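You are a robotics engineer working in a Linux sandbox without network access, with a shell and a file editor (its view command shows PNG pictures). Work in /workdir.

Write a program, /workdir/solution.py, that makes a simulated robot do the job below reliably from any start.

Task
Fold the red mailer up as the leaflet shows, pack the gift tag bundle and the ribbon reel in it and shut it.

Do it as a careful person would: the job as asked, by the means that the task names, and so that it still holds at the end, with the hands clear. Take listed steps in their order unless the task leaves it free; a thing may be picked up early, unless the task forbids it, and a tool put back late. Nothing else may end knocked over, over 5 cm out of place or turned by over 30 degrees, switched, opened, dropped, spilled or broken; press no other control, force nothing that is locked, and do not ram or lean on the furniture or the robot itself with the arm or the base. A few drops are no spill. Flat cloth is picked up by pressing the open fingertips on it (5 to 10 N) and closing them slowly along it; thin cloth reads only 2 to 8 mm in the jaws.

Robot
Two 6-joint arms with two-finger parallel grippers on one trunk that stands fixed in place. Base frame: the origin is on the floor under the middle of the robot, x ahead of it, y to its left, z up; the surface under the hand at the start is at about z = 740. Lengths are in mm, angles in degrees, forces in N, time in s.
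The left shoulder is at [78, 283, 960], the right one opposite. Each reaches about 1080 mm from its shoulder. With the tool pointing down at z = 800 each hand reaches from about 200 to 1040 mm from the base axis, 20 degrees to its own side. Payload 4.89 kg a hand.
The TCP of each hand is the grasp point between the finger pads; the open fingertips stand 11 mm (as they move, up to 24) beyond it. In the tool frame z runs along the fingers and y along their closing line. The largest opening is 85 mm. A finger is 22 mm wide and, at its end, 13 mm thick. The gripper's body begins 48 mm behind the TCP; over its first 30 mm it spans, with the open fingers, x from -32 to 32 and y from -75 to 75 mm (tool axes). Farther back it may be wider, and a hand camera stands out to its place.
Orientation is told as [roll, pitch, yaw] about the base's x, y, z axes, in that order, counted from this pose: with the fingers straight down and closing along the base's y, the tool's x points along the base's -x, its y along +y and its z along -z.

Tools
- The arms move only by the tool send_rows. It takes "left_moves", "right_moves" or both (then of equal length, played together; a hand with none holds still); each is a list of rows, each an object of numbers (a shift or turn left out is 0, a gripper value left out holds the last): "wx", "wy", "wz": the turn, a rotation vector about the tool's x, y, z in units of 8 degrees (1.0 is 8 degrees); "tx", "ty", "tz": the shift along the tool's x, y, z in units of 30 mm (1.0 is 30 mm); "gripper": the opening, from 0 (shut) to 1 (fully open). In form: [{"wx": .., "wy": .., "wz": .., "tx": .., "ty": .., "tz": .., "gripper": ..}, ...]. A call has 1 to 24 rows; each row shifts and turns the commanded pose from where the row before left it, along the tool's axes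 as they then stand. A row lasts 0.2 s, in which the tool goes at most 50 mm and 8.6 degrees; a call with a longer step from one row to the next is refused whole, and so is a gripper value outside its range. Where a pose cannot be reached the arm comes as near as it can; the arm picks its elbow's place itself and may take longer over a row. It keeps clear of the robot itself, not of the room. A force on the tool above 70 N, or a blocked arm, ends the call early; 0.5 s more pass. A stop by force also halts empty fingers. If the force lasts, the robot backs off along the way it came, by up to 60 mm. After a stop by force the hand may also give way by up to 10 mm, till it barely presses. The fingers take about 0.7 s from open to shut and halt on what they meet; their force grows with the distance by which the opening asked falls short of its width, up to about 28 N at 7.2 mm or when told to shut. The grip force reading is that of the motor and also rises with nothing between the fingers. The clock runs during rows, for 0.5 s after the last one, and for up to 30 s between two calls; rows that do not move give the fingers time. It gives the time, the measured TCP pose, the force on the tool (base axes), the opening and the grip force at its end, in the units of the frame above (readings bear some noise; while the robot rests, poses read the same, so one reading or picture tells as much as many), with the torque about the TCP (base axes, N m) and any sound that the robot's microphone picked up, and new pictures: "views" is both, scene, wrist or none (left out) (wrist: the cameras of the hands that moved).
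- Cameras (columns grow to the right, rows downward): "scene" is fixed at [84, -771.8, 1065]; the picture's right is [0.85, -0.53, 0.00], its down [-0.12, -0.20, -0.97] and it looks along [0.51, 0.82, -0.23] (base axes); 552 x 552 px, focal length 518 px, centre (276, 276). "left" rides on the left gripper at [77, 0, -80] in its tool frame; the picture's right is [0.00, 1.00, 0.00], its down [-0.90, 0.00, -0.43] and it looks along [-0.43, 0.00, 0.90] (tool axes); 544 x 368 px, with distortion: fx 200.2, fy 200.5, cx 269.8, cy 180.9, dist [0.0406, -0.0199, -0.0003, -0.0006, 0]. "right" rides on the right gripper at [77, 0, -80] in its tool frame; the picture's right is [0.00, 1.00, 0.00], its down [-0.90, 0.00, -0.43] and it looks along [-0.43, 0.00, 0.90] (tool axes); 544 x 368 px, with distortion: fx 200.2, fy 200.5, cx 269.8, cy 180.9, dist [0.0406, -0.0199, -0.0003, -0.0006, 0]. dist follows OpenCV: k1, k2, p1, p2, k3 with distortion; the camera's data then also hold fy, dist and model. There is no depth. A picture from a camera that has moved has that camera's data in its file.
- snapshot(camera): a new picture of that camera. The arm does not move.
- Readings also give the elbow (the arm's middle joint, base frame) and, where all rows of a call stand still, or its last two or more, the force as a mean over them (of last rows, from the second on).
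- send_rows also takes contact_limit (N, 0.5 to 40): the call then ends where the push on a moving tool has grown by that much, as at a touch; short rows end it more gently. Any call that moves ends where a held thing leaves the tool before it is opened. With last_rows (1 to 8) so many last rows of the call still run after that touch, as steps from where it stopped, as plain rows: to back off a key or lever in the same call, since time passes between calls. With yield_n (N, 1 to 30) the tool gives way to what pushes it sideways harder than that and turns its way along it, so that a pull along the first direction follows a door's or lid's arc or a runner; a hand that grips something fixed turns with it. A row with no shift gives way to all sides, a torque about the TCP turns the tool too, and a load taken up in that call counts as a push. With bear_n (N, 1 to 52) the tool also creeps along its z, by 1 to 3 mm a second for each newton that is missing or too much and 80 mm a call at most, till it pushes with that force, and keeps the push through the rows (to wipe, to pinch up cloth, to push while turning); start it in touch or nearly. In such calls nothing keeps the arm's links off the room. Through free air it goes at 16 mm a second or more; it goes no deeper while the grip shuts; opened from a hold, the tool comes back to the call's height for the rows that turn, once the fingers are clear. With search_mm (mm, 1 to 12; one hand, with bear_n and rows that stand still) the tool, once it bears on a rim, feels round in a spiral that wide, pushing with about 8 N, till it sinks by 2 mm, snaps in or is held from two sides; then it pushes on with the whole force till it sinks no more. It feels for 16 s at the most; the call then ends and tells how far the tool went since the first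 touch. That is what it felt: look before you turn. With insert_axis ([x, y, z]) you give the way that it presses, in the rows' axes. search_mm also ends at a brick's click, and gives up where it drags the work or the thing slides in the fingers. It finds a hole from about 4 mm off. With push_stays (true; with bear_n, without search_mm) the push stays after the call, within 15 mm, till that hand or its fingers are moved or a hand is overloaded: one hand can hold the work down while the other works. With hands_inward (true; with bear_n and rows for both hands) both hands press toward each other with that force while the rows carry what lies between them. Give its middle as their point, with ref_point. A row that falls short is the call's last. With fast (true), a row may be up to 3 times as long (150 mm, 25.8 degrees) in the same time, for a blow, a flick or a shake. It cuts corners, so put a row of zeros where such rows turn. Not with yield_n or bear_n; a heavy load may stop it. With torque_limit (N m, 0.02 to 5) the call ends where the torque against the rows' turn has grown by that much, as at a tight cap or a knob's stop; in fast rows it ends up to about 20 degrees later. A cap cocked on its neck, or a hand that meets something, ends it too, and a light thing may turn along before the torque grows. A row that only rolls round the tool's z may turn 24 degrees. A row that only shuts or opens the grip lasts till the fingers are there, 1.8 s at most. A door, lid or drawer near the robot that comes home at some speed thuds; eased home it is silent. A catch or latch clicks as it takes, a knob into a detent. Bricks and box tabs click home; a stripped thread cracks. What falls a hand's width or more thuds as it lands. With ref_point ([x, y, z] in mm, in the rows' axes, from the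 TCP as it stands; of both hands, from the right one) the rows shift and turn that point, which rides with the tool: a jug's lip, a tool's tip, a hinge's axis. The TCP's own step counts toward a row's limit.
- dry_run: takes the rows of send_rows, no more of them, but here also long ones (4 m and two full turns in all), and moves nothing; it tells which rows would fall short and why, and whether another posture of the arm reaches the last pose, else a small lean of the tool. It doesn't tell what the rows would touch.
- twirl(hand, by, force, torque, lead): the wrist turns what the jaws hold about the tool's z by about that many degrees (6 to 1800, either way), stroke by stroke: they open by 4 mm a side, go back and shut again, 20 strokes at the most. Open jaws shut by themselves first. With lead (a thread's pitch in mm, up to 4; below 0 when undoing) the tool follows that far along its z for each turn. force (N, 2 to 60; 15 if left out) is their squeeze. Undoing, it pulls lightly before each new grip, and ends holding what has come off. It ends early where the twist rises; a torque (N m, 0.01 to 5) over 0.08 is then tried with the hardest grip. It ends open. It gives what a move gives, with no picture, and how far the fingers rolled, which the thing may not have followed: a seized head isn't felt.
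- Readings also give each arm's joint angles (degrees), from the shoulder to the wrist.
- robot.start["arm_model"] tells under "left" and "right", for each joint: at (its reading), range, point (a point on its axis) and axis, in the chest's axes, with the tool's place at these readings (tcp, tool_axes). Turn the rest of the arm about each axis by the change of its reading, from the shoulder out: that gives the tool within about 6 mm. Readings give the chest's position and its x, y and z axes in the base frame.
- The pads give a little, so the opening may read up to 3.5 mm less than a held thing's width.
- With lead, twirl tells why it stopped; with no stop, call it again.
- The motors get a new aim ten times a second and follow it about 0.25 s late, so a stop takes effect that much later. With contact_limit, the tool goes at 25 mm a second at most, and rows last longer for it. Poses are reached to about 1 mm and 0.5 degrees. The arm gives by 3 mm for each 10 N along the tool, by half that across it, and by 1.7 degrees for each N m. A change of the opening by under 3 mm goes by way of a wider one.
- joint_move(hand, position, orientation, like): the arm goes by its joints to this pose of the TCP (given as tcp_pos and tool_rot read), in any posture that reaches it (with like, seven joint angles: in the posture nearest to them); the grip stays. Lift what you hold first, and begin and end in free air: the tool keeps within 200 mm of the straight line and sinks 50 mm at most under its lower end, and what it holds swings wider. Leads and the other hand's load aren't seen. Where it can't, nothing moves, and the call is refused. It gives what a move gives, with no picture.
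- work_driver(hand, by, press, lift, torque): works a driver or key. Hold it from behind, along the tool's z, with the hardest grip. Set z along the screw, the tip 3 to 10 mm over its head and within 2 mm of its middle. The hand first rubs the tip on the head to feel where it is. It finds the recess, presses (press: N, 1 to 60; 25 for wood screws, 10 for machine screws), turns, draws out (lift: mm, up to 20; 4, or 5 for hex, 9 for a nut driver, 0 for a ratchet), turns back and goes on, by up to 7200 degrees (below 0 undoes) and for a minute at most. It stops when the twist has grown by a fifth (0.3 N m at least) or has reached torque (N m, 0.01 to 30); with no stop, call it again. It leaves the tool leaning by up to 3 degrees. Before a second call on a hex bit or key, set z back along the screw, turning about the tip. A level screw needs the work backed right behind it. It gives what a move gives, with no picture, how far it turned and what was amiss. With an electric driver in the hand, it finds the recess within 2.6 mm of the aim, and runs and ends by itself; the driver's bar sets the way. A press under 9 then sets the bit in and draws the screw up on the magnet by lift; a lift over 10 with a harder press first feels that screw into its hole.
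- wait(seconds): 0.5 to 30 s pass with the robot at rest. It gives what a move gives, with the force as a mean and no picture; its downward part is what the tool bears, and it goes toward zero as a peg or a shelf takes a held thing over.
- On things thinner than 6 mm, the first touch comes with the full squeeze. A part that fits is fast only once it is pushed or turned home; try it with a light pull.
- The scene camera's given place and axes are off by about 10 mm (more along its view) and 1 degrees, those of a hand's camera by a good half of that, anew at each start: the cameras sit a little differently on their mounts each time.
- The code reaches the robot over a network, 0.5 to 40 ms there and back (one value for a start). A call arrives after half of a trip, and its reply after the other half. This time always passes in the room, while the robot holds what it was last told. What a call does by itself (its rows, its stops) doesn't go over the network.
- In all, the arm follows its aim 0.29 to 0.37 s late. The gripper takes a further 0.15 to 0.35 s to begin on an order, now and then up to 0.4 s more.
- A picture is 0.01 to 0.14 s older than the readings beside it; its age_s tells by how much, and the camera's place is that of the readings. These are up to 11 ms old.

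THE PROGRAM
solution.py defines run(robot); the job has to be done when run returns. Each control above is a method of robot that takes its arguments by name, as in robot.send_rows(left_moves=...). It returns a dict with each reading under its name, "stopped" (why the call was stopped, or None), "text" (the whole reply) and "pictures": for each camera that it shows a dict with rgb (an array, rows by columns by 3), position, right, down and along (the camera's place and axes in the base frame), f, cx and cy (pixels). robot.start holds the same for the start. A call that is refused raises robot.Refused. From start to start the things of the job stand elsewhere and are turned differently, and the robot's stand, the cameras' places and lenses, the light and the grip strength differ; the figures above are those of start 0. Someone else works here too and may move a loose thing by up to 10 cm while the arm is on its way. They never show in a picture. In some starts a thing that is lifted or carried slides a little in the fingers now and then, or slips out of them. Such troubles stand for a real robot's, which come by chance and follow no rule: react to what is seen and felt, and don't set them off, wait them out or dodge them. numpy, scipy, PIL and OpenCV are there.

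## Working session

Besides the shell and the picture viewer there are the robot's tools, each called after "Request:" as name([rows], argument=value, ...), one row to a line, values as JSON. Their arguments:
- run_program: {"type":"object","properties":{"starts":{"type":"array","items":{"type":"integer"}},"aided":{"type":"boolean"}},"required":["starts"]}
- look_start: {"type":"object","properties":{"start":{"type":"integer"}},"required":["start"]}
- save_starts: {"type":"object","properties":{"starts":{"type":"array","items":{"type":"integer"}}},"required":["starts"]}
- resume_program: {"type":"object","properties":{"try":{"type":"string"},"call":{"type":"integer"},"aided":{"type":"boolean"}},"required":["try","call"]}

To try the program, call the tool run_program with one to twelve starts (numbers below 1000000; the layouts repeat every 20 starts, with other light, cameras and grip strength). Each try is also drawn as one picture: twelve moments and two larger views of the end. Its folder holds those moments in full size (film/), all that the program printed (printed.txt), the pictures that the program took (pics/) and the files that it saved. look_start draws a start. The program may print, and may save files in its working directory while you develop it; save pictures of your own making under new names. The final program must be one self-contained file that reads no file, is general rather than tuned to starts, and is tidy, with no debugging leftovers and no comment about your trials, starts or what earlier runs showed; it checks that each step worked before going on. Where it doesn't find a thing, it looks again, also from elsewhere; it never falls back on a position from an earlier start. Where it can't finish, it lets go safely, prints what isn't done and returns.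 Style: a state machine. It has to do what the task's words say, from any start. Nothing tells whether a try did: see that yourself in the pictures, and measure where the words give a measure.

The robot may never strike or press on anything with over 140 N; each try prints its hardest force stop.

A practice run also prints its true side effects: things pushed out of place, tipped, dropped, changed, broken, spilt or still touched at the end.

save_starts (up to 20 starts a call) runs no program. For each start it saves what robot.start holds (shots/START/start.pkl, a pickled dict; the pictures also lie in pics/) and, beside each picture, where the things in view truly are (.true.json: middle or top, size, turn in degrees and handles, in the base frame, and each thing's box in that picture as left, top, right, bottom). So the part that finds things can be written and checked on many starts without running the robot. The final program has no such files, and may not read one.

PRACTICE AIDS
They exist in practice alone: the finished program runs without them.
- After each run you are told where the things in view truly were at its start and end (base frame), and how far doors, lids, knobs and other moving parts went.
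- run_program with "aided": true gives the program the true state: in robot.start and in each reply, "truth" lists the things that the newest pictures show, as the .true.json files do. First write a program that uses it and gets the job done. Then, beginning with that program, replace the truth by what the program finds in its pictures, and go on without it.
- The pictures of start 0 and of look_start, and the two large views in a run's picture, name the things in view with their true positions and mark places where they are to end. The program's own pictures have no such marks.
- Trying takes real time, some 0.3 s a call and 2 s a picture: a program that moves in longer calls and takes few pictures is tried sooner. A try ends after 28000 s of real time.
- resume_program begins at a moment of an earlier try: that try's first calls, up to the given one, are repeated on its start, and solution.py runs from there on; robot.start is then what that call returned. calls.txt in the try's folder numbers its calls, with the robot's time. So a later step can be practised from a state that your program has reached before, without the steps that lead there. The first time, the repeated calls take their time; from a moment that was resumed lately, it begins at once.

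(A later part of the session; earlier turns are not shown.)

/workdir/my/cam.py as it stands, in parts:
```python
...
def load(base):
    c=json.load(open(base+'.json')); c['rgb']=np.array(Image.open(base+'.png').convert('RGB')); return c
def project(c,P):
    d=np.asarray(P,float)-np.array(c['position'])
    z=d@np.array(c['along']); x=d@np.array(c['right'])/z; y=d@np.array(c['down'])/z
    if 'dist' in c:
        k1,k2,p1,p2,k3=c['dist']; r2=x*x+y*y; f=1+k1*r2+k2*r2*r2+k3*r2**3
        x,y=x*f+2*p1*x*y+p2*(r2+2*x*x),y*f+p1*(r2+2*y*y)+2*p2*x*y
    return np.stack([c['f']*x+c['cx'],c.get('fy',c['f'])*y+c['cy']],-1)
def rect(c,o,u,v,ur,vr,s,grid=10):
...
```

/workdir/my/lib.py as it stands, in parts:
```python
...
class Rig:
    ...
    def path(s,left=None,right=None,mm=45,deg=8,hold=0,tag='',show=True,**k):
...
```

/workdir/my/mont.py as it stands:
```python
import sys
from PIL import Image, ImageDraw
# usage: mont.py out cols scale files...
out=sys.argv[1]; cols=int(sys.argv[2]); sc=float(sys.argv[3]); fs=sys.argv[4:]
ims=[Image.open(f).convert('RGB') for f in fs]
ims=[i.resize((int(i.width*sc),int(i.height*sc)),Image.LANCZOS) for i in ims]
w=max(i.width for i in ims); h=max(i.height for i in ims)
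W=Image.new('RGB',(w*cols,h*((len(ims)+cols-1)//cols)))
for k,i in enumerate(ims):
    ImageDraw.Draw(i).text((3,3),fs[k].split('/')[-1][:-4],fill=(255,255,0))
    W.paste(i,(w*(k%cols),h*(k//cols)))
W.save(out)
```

View /workdir/runs/009_start17/film.png

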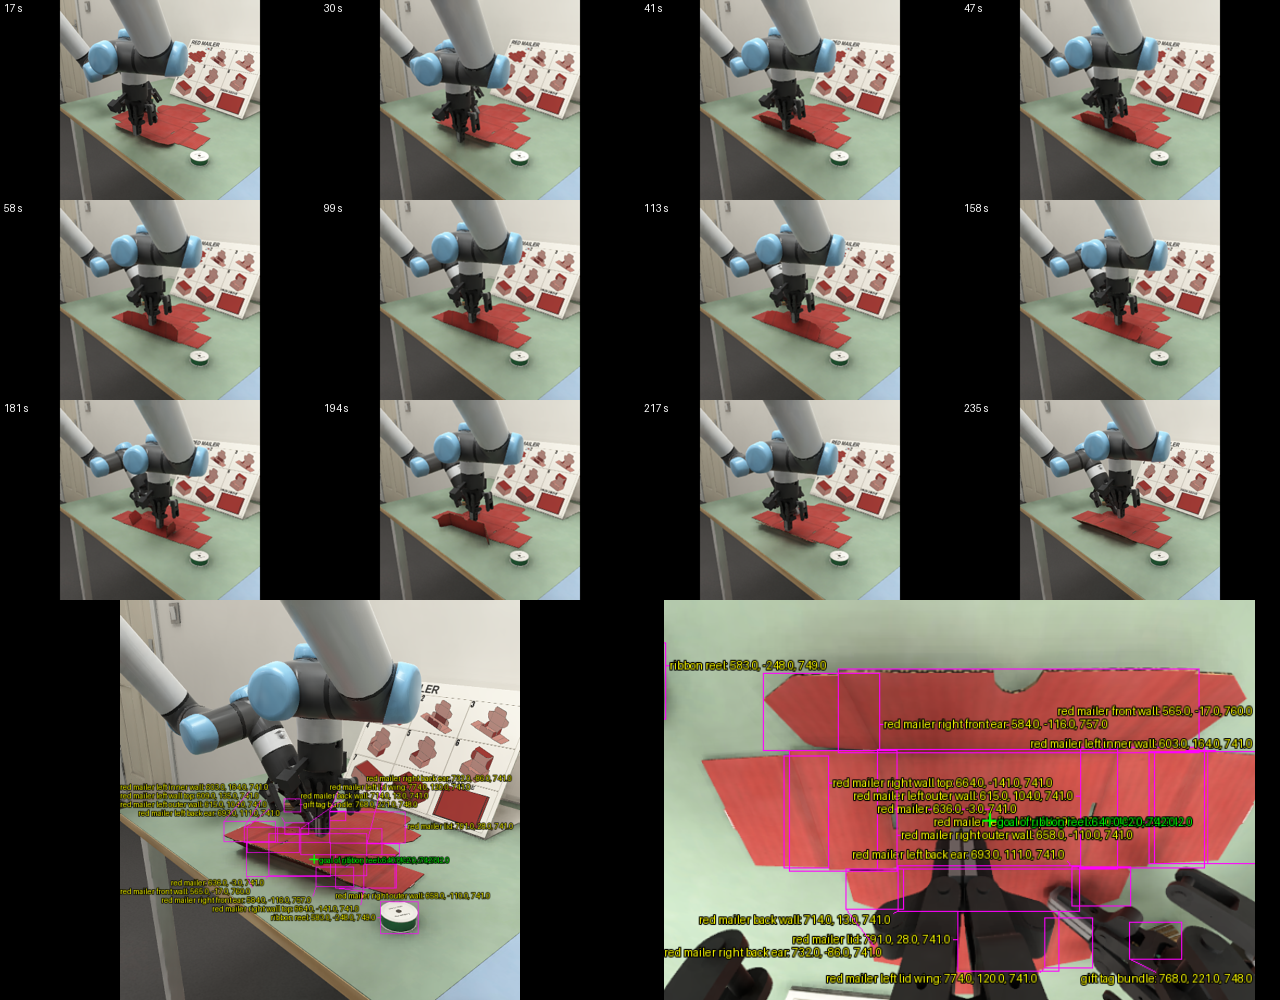

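```bash
cd /workdir; python3 - <<'E'
from PIL import Image
import glob
fs=sorted(glob.glob('runs/009_start17/film/*'))
W=Image.new('RGB',(1440,440))
for k,i in enumerate([7,8,9]):
    im=Image.open(fs[i]); 
    W.paste(im.crop((120,250,440,480)).resize((480,345),Image.LANCZOS),(480*k,0))
W.crop((0,0,1440,345)).save('my/a.png'); print(im.size)
E
```

```text
(640, 400)
```

View /workdir/my/a.png

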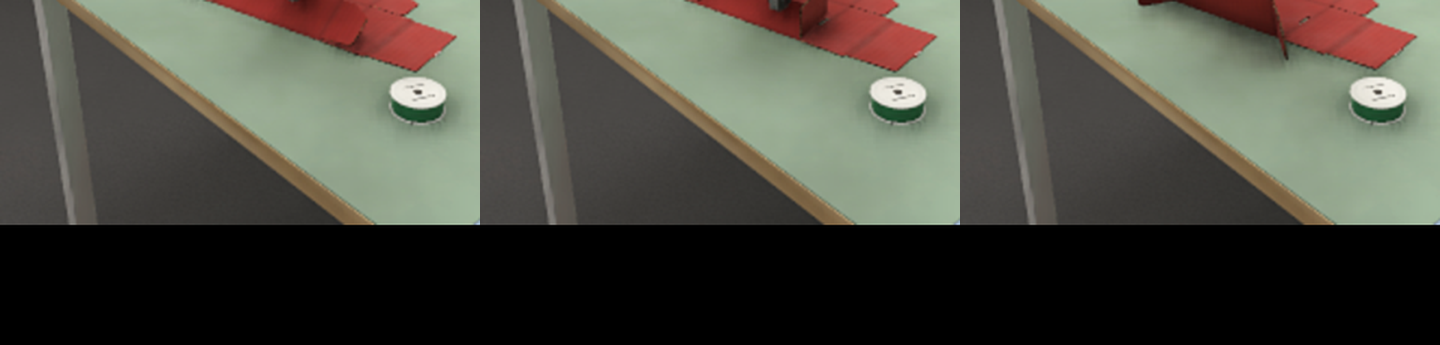

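```bash
cd /workdir; python3 - <<'E'
from PIL import Image
import glob
fs=sorted(glob.glob('runs/009_start17/film/*'))
W=Image.new('RGB',(1500,330))
for k,i in enumerate([7,8,9]):
    im=Image.open(fs[i]); 
    W.paste(im.crop((210,170,440,320)).resize((500,326),Image.LANCZOS),(500*k,0))
W.save('my/a.png')
E
```

```text
(no output)
```

View /workdir/my/a.png

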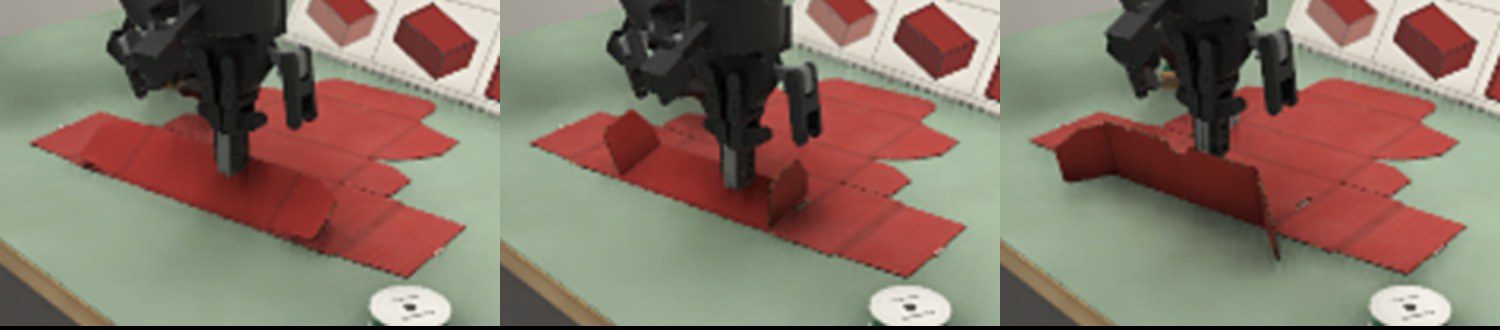

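```bash
cd /workdir; python3 - <<'E'
import sys; sys.path.insert(0,'my')
from cam import *
tiles=[]
for s in range(20):
    U,Vv=np.meshgrid(np.arange(700,-600,-3.),np.arange(1150,200,-3.))
    P=np.stack([Vv,U,np.full_like(U,740)],-1)
    out=np.zeros(U.shape+(3,),np.uint8); best=np.full(U.shape,1e9)
    for cn in ['scene','left','right']:
        c=load(f'shots/{s}/pics/000_{cn}'); q=project(c,P).astype(np.float32)
        d=P-np.array(c['position']); z=d@np.array(c['along']); r=np.linalg.norm(d,axis=-1)
        h,w=c['rgb'].shape[:2]
        ok=(z>0.5*r)&(q[...,0]>0)&(q[...,0]<w-1)&(q[...,1]>0)&(q[...,1]<h-1)
        im=cv2.remap(c['rgb'],q[...,0],q[...,1],cv2.INTER_LINEAR)
        if cn!='scene': ok&=~((q[...,1]>215)&(im.max(-1)<90))
        cost=r+(2000 if cn=='scene' else 0); m=ok&(cost<best); out[m]=im[m]; best[m]=cost[m]
    for x in range(300,1150,100):
        cv2.line(out,(0,(1150-x)//3),(12,(1150-x)//3),(255,255,0)); cv2.putText(out,str(x),(13,(1150-x)//3+3),0,.3,(255,255,0))
    cv2.line(out,(233,300),(233,317),(255,255,0)); cv2.putText(out,str(s),(200,20),0,.6,(0,0,255),2)
    tiles.append(out)
Image.fromarray(np.vstack([np.hstack(tiles[i*4:i*4+4]) for i in range(5)])).save('my/a.png')
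E
```

```text
(no output)
```

View /workdir/my/a.png

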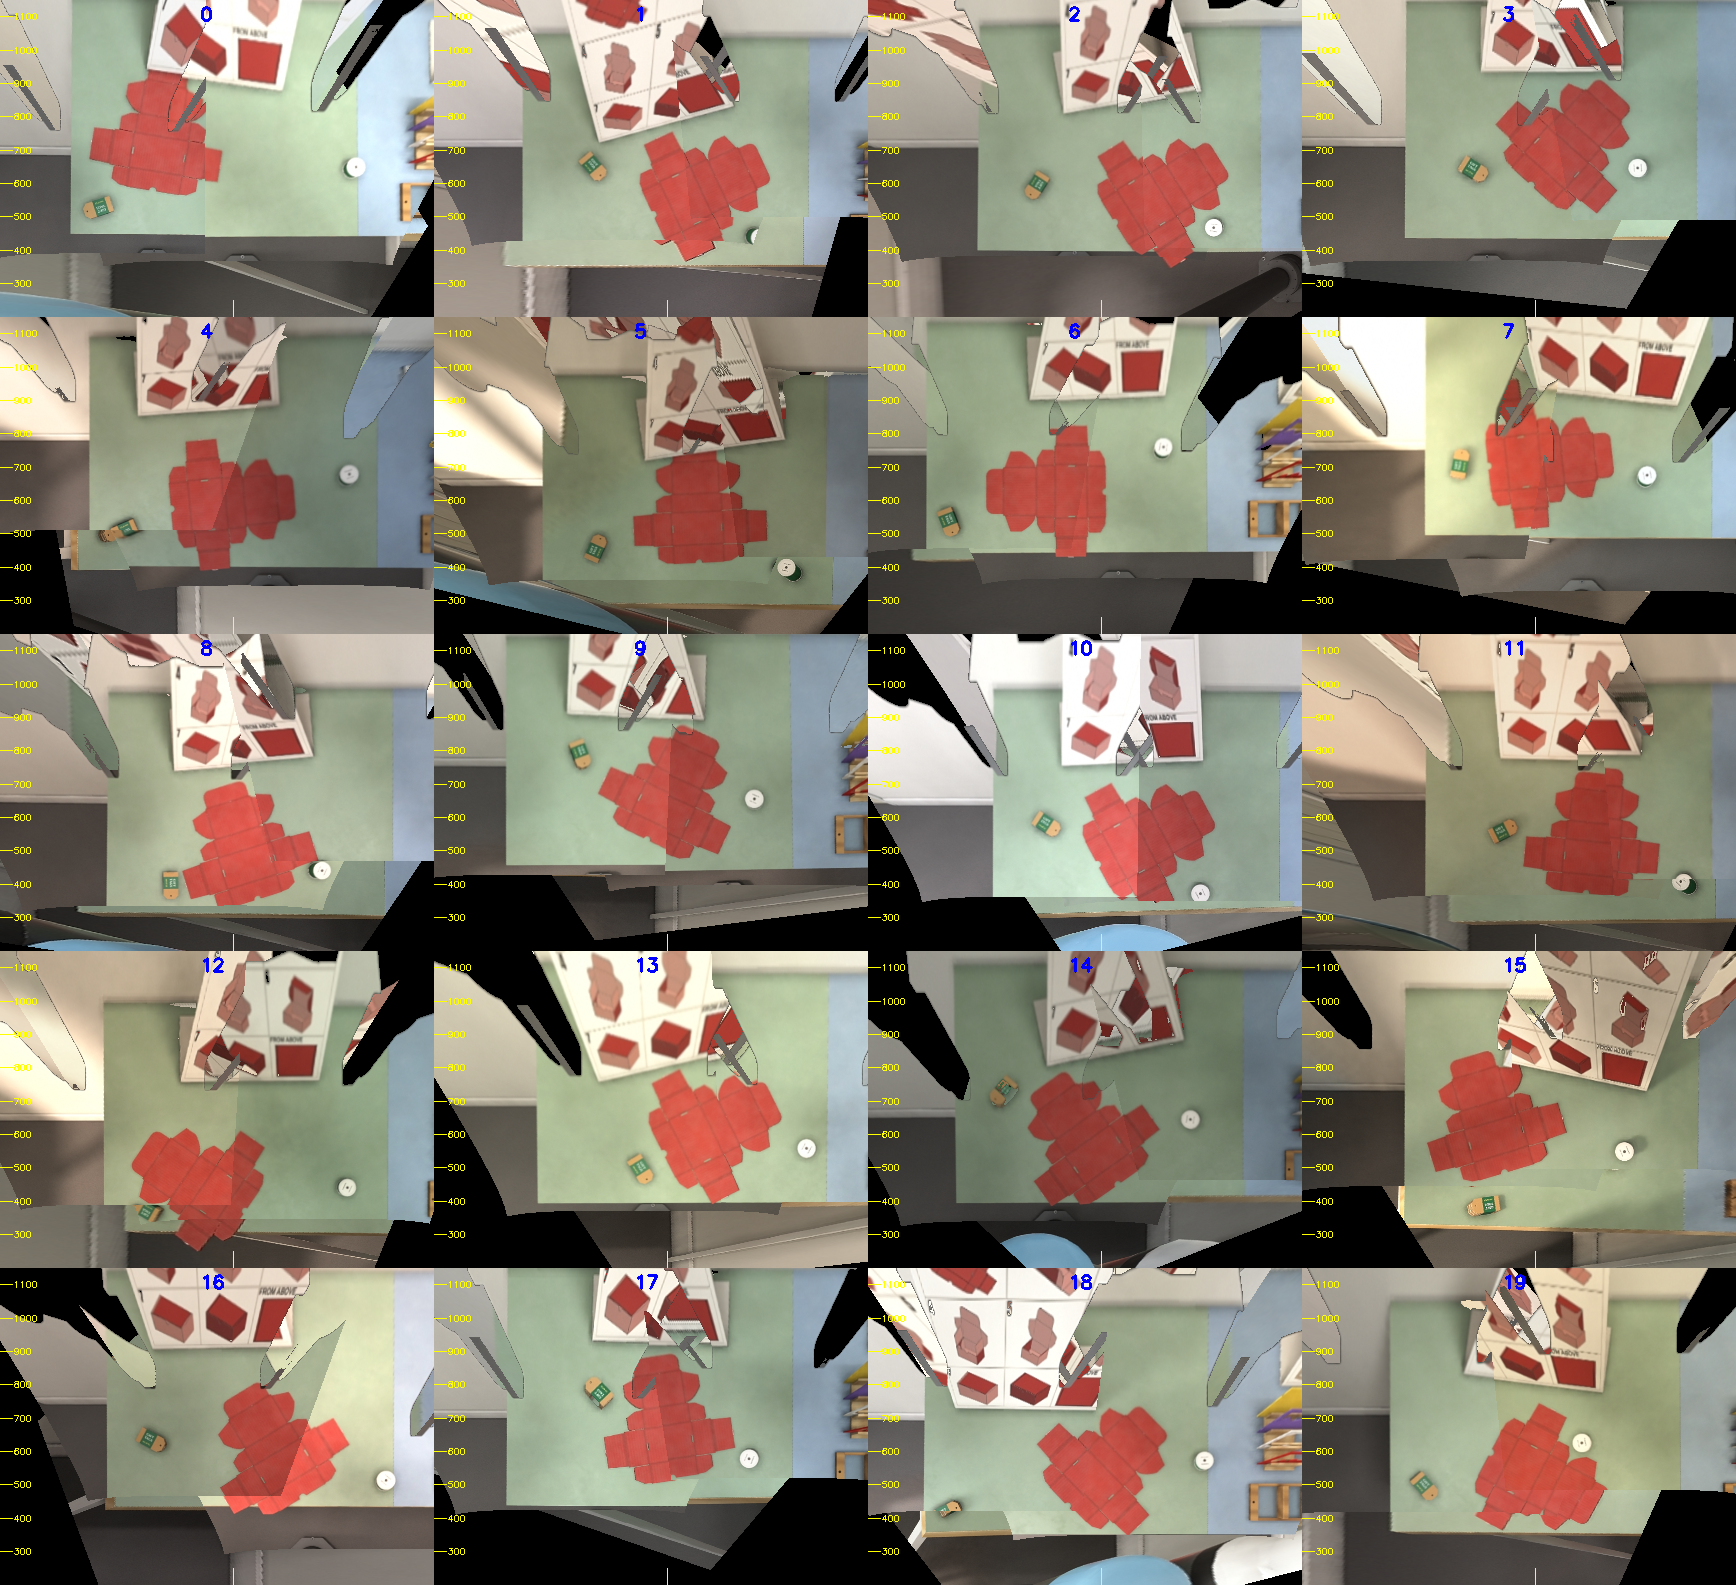

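```bash
cd /workdir; python3 - <<'E'
import sys; sys.path.insert(0,'my')
from cam import *
P='runs/002_start15/pics/'
a=np.radians(-73.2); X=np.array([np.cos(a),np.sin(a),0]); Y=np.array([-np.sin(a),np.cos(a),0])
o=np.array([592,114,741.6])
A=rect(load(P+'007_left'),o,-X,-Y,(-10,210),(-60,120),4.5)
B=rect(load(P+'008_left'),o,-X,-Y,(-10,140),(-270,-40),4.5)
W=np.zeros((max(A.shape[0],B.shape[0]),A.shape[1]+B.shape[1],3),np.uint8); W[:A.shape[0],:A.shape[1]]=A; W[:B.shape[0],A.shape[1]:]=B
Image.fromarray(W).save('my/a.png')
E
```

```text
(no output)
```

View /workdir/my/a.png

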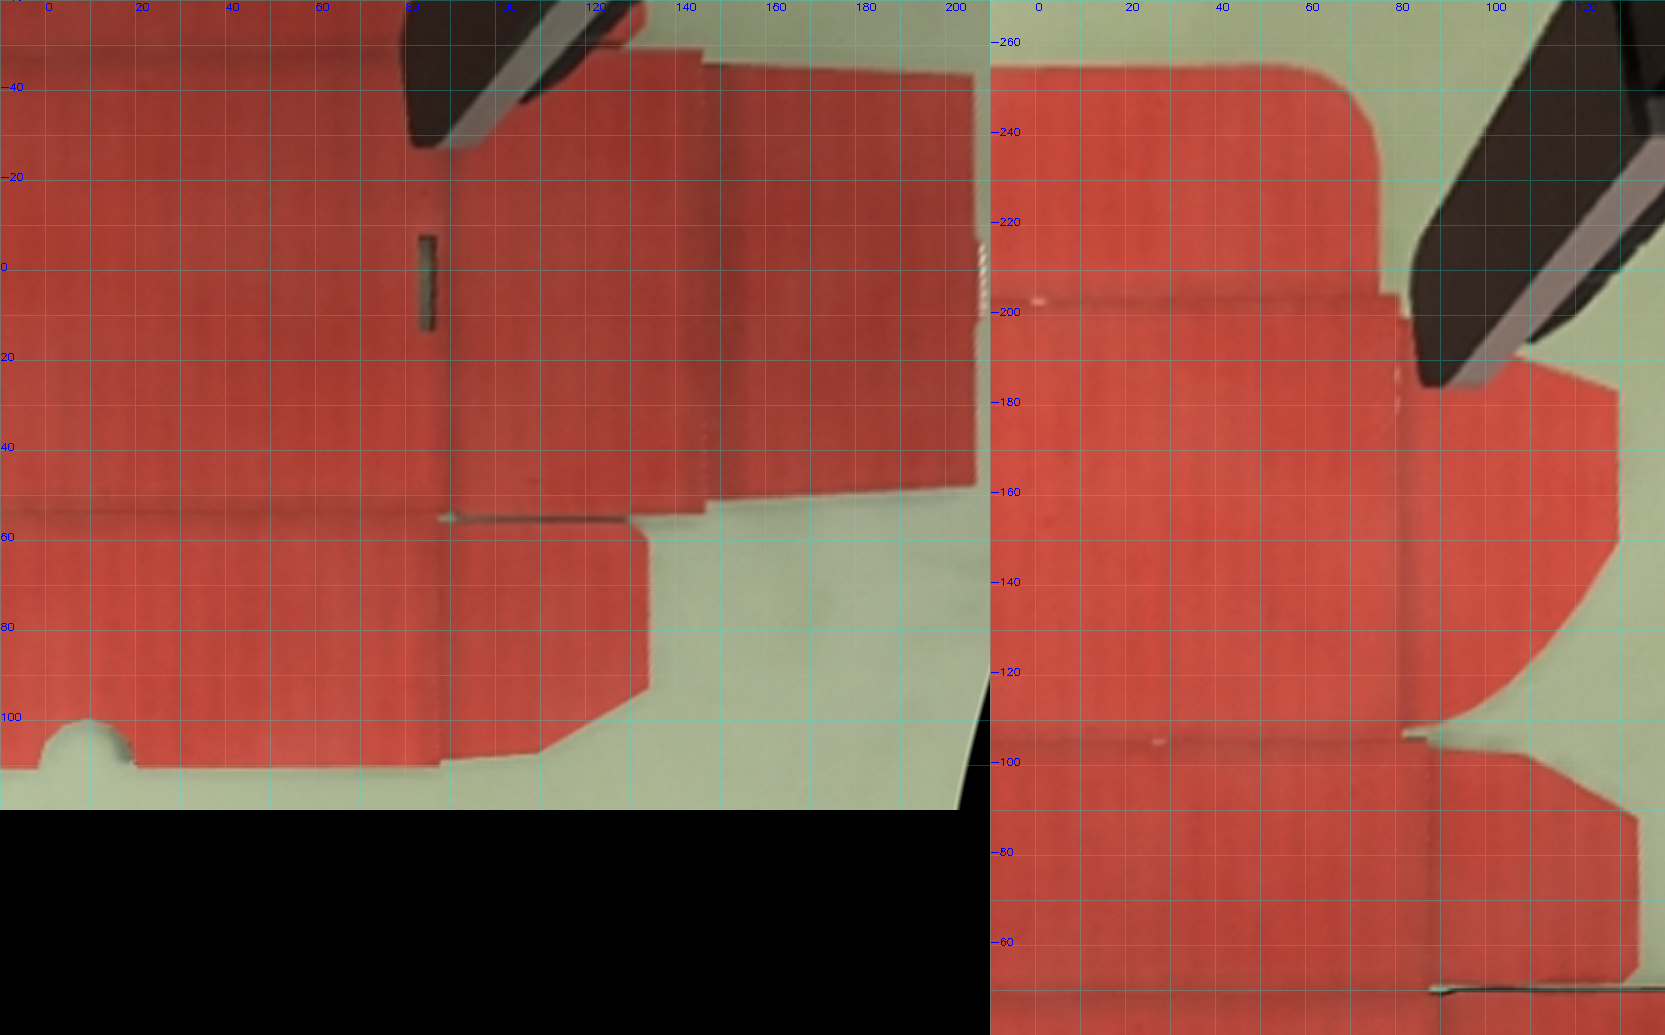

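```bash
cd /workdir; ls; ls runs my; cat my/lib.py; cat my/e1.py; cat my/cam.py
```

```text
my
pics
runs
shots
solution.py
start0
my:
a.png
b.png
c.png
cam.py
e1.py
lib.py
list_truth.py
mont.py
scenes0.png
scenes1.png

runs:
002_start15
003_start17
004_start17
005_start17
006_start17
007_start17
008_start17
009_start17
import numpy as np, json
from scipy.spatial.transform import Rotation as Rot
np.set_printoptions(precision=1,suppress=True,linewidth=200)
R0=np.diag([-1.,1,-1])
def rot(ax,deg):
    ax={'x':[1,0,0],'y':[0,1,0],'z':[0,0,1]}[ax] if isinstance(ax,str) else ax
    ax=np.array(ax,float); return Rot.from_rotvec(ax/np.linalg.norm(ax)*np.radians(deg)).as_matrix()
def rpy(r,p,y): return Rot.from_euler('xyz',[r,p,y],degrees=True).as_matrix()@R0
def V(*a): return np.array(a,float)
def tipz(g):
    o=g*85; return float(np.sqrt(57.2**2-(o/2-6)**2*1.0)-32.5) if False else float(np.interp(o,[0,20,42.5,60,75,85],[24.3,24.3,22.5,19.3,15,11]))
PIV={'front wall':(0,-50.9),'back wall':(0,50.9),'left outer wall':(-80.9,0),'right outer wall':(80.9,0)}
class Rig:
    def __init__(s,robot):
        s.r=robot; s.rd=robot.start; s.cmd={}; s.g={}; s.T={}; s.n=0
        for h in('left','right'): s.cmd[h]=s.aim(h); s.g[h]=min(1,max(0,s.rd[h+'_opening']/85))
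        s.truth()
    def meas(s,h): return np.array(s.rd[h+'_tcp_pos']),rpy(*s.rd[h+'_tool_rot'])
    def aim(s,h):
        p,R=s.meas(h); f=V(*s.rd.get(h+'_mean force',s.rd[h+'_force']))
        if np.linalg.norm(f)<3: return p,R
        return p-R@(V(.15,.15,.3)*(R.T@f)),R
    def free(s,h,dz=15,**k):
        s.shift(h,(0,0,dz+np.linalg.norm(s.aim(h)[0]-s.meas(h)[0])),hold=2,show=False,**k); s.cmd[h]=s.aim(h)
    def truth(s,rd=None):
        rd=rd or s.rd
        s.seen=set()
        for t in rd.get('truth',[]) or []:
            n=t['name'].replace('red mailer ',''); s.T[n]=t; s.seen.add(n)
    def frame(s):
        m=s.T['red mailer']; c=V(*m['centre']); c[2]=740
        s.o=c; s.M=rot('z',m['yaw'])
    def W(s,p): return s.o+s.M@V(*p)
    def L(s,p): return s.M.T@(V(*p)-s.o)
    def tool(s,cam,lean=(0,0)):
        "cam: heading (deg, mailer frame) of the camera side; lean: (deg, heading) to which the body leans"
        R=rot('z',cam+180)@R0
        a,hd=lean
        return s.M@rot([-np.sin(np.radians(hd)),np.cos(np.radians(hd)),0],a)@R
    def at(s,p,R,off=None,g=0):
        "pose with the tool point off (default: tip middle) at mailer point p"
        off=V(0,0,tipz(g)) if off is None else V(*off)
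        return (s.W(p)-R@off,R,g)
    def path(s,left=None,right=None,mm=45,deg=8,hold=0,tag='',show=True,**k):
        P={h:w for h,w in(('left',left),('right',right)) if w is not None}
        P={h:(w if isinstance(w,list) else [w]) for h,w in P.items()}
        N=max(len(w) for w in P.values())
        cur={h:(*s.cmd[h],s.g[h]) for h in P}; seq={h:[] for h in P}
        for i in range(N):
            tg={h:w[min(i,len(w)-1)] for h,w in P.items()}
            n=1
            for h in P:
                n=max(n,np.ceil(np.linalg.norm(tg[h][0]-cur[h][0])/mm-1e-6),np.ceil(np.degrees(Rot.from_matrix(cur[h][1].T@tg[h][1]).magnitude())/deg-1e-6))
            n=int(n)
            for h in P:
                p,R,g=cur[h]; p1,R1,g1=tg[h]; g1=g if g1 is None else g1
                rv=Rot.from_matrix(R.T@R1).as_rotvec()
                for j in range(1,n+1): seq[h].append((p+(p1-p)*j/n,R@Rot.from_rotvec(rv*j/n).as_matrix(),g+(g1-g)*j/n))
                cur[h]=(p1,R1,g1)
        for h in P: seq[h]+=[seq[h][-1]]*hold
        n=len(next(iter(seq.values())))
        for a in range(0,n,24):
            mv={}
            for h in P:
                p,R=s.cmd[h]; rows=[]
                for p1,R1,g in seq[h][a:a+24]:
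                    t=R.T@(p1-p)/30; w=np.degrees(Rot.from_matrix(R.T@R1).as_rotvec())/8
                    r=dict(tx=t[0],ty=t[1],tz=t[2],wx=w[0],wy=w[1],wz=w[2]); r={x:round(float(v),6) for x,v in r.items()}
                    if abs(g-s.g[h])>1e-6: r['gripper']=float(min(1,max(0,g))); s.g[h]=g
                    rows.append(r); p,R=p1,R1
                s.cmd[h]=(p,R); mv[h+'_moves']=rows
            kk=dict(k)
            if a+24<n: kk.pop('views',None)
            s.rd=s.r.send_rows(**mv,**kk); s.n+=1; s.truth()
            if s.rd['stopped'] or 'bear_n' in k or 'yield_n' in k:
                for h in P: s.cmd[h]=s.aim(h)
            if s.rd['stopped']: break
        if show: s.show(tag,list(P))
        return s.rd
    def F(s,h): return s.M.T@V(*s.rd.get(h+'_mean force',s.rd[h+'_force']))
    def tip(s,h):
        p,R=s.meas(h); return s.L(p+R@V(0,0,tipz(s.rd[h+'_opening']/85)))
    def show(s,tag,hs=('left','right')):
        o=f"#{s.n} {s.rd['time']:.0f}s {tag}"
        for h in hs:
            o+=f" | {h[0].upper()} tip{s.tip(h)} F{s.F(h)} o{s.rd[h+'_opening']:.0f}"
            e=np.linalg.norm(s.meas(h)[0]-s.cmd[h][0])
            if e>2.5: o+=f' ERR{e:.0f}'
        if s.rd['stopped']: o+=' STOP '+s.rd['stopped'][:70]
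        for l in s.rd['text'].split('\n'):
            if 'sound' in l or 'short' in l or 'heard' in l: o+=' ['+l[:120]+']'
        print(o+' '+s.angles())
    def angles(s):
        ab=lambda n:''.join(w[0] for w in n.split()).upper()
        o=' '.join(f"{ab(n)}={s.T[n]['now']:.0f}" for n in sorted(s.seen) if 'now' in s.T[n] and abs(s.T[n]['now'])>.9)
        if 'red mailer' in s.T:
            m=s.T['red mailer']; o+=f" M{s.L(m['centre'])} y{m['yaw']:.0f} t{m['tilt']}"
        return o
    def snap(s,cam):
        rd=s.r.snapshot(camera=cam); s.n+=1; s.truth(rd); print('  snap',cam,s.angles()); return rd
    def shift(s,h,d,**k):
        p,R=s.cmd[h]; return s.path(**{h:(p+s.M@V(*d),R,None)},**k)
    def press(s,h,n=15,d=(0,0,-1),rows=4,**k):
        ax=s.cmd[h][1].T@s.M@V(*d)
        return s.path(**{h:(*s.cmd[h],None)},hold=rows,bear_n=n,push_stays=True,insert_axis=[float(a) for a in ax],tag='press',**k)
def run(robot):
    s=Rig(robot); s.frame()
    RR=s.tool(-90)
    def arc(a,r=45):
        c,n=np.cos(np.radians(a)),np.sin(np.radians(a))
        return s.at((25,-50.9-r*c-.8*n-11,r*n+.8-.8*c),RR)
    def w(t,tag):
        s.rd=robot.wait(seconds=t); s.truth(); print('   ',tag,np.round(s.F('right'),2).tolist(),s.T['front wall']['now'],s.tip('right'))
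    w(4,'zero')
    for A,t in ((100,4),(120,4),(150,2),(150,30),(165,4),(176,4)):
        s.path(right=[arc(a) for a in list(range(70,A,10))+[A]],show=False); w(t,f'at {A}')
        s.path(right=[arc(a) for a in range(A-10,55,-10)],show=False); w(1,'rest')
    # from the inside
    s.shift('right',(0,0,40),show=False)
    s.path(right=s.at((25,-5,80),RR),show=False); s.path(right=s.at((25,-5,45),RR),show=False)
    def ins(a,r=45):
        c,n=np.cos(np.radians(a)),np.sin(np.radians(a))
        return s.at((25,-50.9-r*c+.8*n+11,r*n+.8+.8*c),RR)
    for A in (80,65,50,30,10):
        s.path(right=[ins(a) for a in list(range(90,A,-10))+[A]],show=False); w(4,f'back to {A}')
        s.path(right=[ins(a) for a in range(A+10,100,10)]+[s.at((25,-10,45),RR)],show=False); w(1,'rest')
    s.show('end')
import numpy as np, json, cv2
from PIL import Image
def load(base):
    c=json.load(open(base+'.json')); c['rgb']=np.array(Image.open(base+'.png').convert('RGB')); return c
def project(c,P):
    d=np.asarray(P,float)-np.array(c['position'])
    z=d@np.array(c['along']); x=d@np.array(c['right'])/z; y=d@np.array(c['down'])/z
    if 'dist' in c:
        k1,k2,p1,p2,k3=c['dist']; r2=x*x+y*y; f=1+k1*r2+k2*r2*r2+k3*r2**3
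        x,y=x*f+2*p1*x*y+p2*(r2+2*x*x),y*f+p1*(r2+2*y*y)+2*p2*x*y
    return np.stack([c['f']*x+c['cx'],c.get('fy',c['f'])*y+c['cy']],-1)
def rect(c,o,u,v,ur,vr,s,grid=10):
    U,V=np.meshgrid(np.arange(ur[0],ur[1],1/s),np.arange(vr[0],vr[1],1/s))
    P=np.array(o)+U[...,None]*np.array(u)+V[...,None]*np.array(v)
    q=project(c,P).astype(np.float32)
    im=cv2.remap(c['rgb'],q[...,0],q[...,1],cv2.INTER_CUBIC)
    if grid:
        ov=im.copy()
        for a in range(int(np.ceil(ur[0]/grid))*grid,int(ur[1]),grid):
            cv2.line(ov,(int((a-ur[0])*s),0),(int((a-ur[0])*s),im.shape[0]),(0,255,255),1)
        for a in range(int(np.ceil(vr[0]/grid))*grid,int(vr[1]),grid):
            cv2.line(ov,(0,int((a-vr[0])*s)),(im.shape[1],int((a-vr[0])*s)),(0,255,255),1)
        im=cv2.addWeighted(im,.75,ov,.25,0)
        for a in range(int(np.ceil(ur[0]/grid/2))*grid*2,int(ur[1]),grid*2): cv2.putText(im,str(a),(int((a-ur[0])*s),10),0,.35,(0,0,255))
        for a in range(int(np.ceil(vr[0]/grid/2))*grid*2,int(vr[1]),grid*2): cv2.putText(im,str(a),(0,int((a-vr[0])*s)),0,.35,(0,0,255))
    return im
```

View /workdir/start0/pics/000_scene.png

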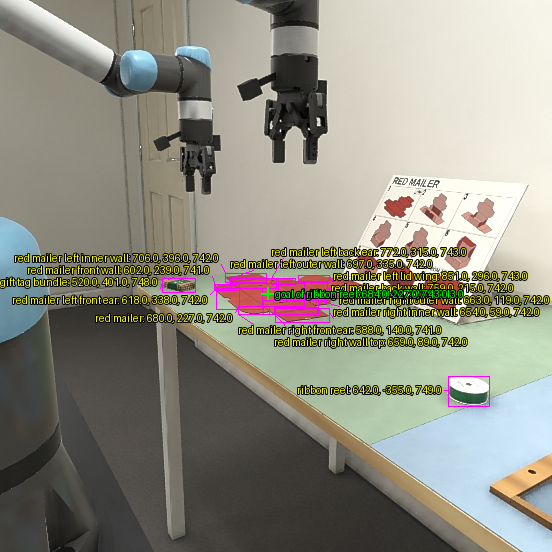

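```bash
cd /workdir; ls runs/002_start15/pics runs/009_start17 runs/009_start17/film; python3 my/mont.py my/a.png 2 1.5 runs/002_start15/pics/005_left.png runs/002_start15/pics/007_left.png runs/002_start15/pics/008_left.png runs/002_start15/pics/009_left.png; cat runs/009_start17/calls.txt | head -30; cat shots/17/pics/000_left.true.json | head -80
```

```text
runs/002_start15/pics:
000_left.json
000_left.png
000_right.json
000_right.png
000_scene.json
000_scene.png
002_right.json
002_right.png
002_scene.json
002_scene.png
003_right.json
003_right.png
005_left.json
005_left.png
007_left.json
007_left.png
008_left.json
008_left.png
009_left.json
009_left.png
011_left.json
011_left.png
011_scene.json
011_scene.png
012_left.json
012_left.png
012_scene.json
012_scene.png

runs/009_start17:
calls.txt
film
film.png
printed.txt
solution.py

runs/009_start17/film:
00_17s.png
01_30s.png
02_41s.png
03_47s.png
04_58s.png
05_99s.png
06_113s.png
07_158s.png
08_181s.png
09_194s.png
10_217s.png
11_235s.png
1 2.9 s send_rows
2 4.5 s send_rows
3 6.2 s send_rows
4 8.3 s send_rows
5 10.0 s send_rows
6 12.6 s send_rows
7 15.4 s send_rows
8 16.9 s send_rows
9 19.7 s send_rows
10 21.0 s send_rows
11 22.4 s send_rows
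12 24.1 s send_rows
13 27.3 s send_rows
14 29.5 s send_rows
15 33.0 s send_rows
16 35.2 s send_rows
17 38.6 s send_rows
18 40.9 s send_rows
19 44.3 s send_rows
20 46.6 s send_rows
21 50.0 s send_rows
22 52.2 s send_rows
23 55.7 s send_rows
24 57.9 s send_rows
25 62.7 s send_rows
26 93.2 s wait
27 97.8 s wait
28 99.2 s send_rows
29 103.7 s wait
30 105.1 s send_rows
{"time_s": 0.0, "things": [{"name": "red mailer", "centre": [630.0, -1.0, 741.0], "size": [161.0, 102.0, 2.0], "yaw": -81.0, "tilt": 0, "foot_top_z": [740.0, 742.0], "box": [12, 119, 144, 195]}, {"name": "gift tag bundle", "centre": [768.0, 221.0, 748.0], "size": [80.0, 44.0, 16.0], "yaw": 45.0, "tilt": 0, "foot_top_z": [740.0, 756.0], "box": [205, 210, 250, 251]}, {"name": "red mailer inside", "top": [634.0, 0.0, 742.0], "size": [122.0, 76.0], "yaw": -81.0}, {"name": "ribbon reel", "centre": [583.0, -248.0, 749.0], "size": [52.0, 52.0, 18.0], "yaw": 157.0, "tilt": 0, "foot_top_z": [740.0, 758.0]}, {"name": "red mailer left inner wall", "centre": [604.0, 167.0, 741.0], "handles": [[601.0, 188.0, 741.0]], "moves": "turns", "axis": [0.99, 0.15, 0.0], "pivot": [608.0, 140.0, 741.0], "now": -0.0, "shut_open": [90.0, 0.0], "box": [157, 110, 213, 176]}, {"name": "red mailer right inner wall", "centre": [655.0, -170.0, 741.0], "handles": [[658.0, -190.0, 741.0]], "moves": "turns", "axis": [-0.99, -0.15, 0.0], "pivot": [651.0, -142.0, 741.0], "now": -0.0, "shut_open": [90.0, 0.0], "box": [-29, 143, 19, 202]}, {"name": "red mailer left wall top", "centre": [608.0, 138.0, 741.0], "moves": "turns", "axis": [0.99, 0.15, 0.0], "pivot": [609.0, 135.0, 741.0], "now": -0.0, "shut_open": [90.0, 0.0], "box": [153, 114, 180, 176]}, {"name": "red mailer right wall top", "centre": [651.0, -140.0, 741.0], "moves": "turns", "axis": [-0.99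, -0.15, 0.0], "pivot": [650.0, -137.0, 741.0], "now": -0.0, "shut_open": [90.0, 0.0], "box": [-20, 142, 20, 198]}, {"name": "red mailer left outer wall", "centre": [613.0, 107.0, 741.0], "moves": "turns", "axis": [0.99, 0.15, 0.0], "pivot": [617.0, 79.0, 741.0], "now": -0.0, "shut_open": [90.0, 0.0], "box": [114, 112, 179, 183]}, {"name": "red mailer right outer wall", "centre": [646.0, -109.0, 741.0], "moves": "turns", "axis": [-0.99, -0.15, 0.0], "pivot": [642.0, -81.0, 741.0], "now": -0.0, "shut_open": [90.0, 0.0], "box": [-19, 135, 52, 200]}, {"name": "red mailer left back ear", "centre": [691.0, 110.0, 741.0], "handles": [[685.0, 126.0, 741.0]], "moves": "turns", "axis": [0.99, 0.15, 0.0], "pivot": [697.0, 89.0, 741.0], "now": 0.0, "shut_open": [90.0, 0.0], "box": [143, 180, 179, 211]}, {"name": "red mailer left front ear", "centre": [537.0, 87.0, 741.0], "handles": [[539.0, 104.0, 741.0]], "moves": "turns", "axis": [0.99, 0.15, 0.0], "pivot": [539.0, 64.0, 741.0], "now": -0.0, "shut_open": [90.0, 0.0], "box": [92, 74, 143, 117]}, {"name": "red mailer right back ear", "centre": [722.0, -89.0, 741.0], "handles": [[720.0, -106.0, 741.0]], "moves": "turns", "axis": [-0.99, -0.15, 0.0], "pivot": [720.0, -67.0, 741.0], "now": 0.0, "shut_open": [90.0, 0.0], "box": [31, 195, 71, 223]}, {"name": "red mailer right front ear", "centre": [568.0, -112.0, 741.0], "handles": [[574.0, -128.0, 741.0]], "moves": "turns", "axis": [-0.99, -0.15, 0.0], "pivot": [562.0, -91.0, 741.0], "now": -0.0, "shut_open": [90.0, 0.0], "box": [-28, 96, 13, 139]}, {"name": "red mailer left lid wing", "centre": [773.0, 115.0, 741.0], "handles": [[780.0, 137.0, 741.0]], "moves": "turns", "axis": [0.99, 0.15, 0.0], "pivot": [774.0, 94.0, 741.0], "now": 0.0, "shut_open": [90.0, 0.0], "box": [153, 212, 193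, 247]}, {"name": "red mailer right lid wing", "centre": [801.0, -70.0, 741.0], "handles": [[814.0, -88.0, 741.0]], "moves": "turns", "axis": [-0.99, -0.15, 0.0], "pivot": [796.0, -49.0, 741.0], "now": 0.0, "shut_open": [90.0, 0.0], "box": [63, 222, 101, 260]}]}
```

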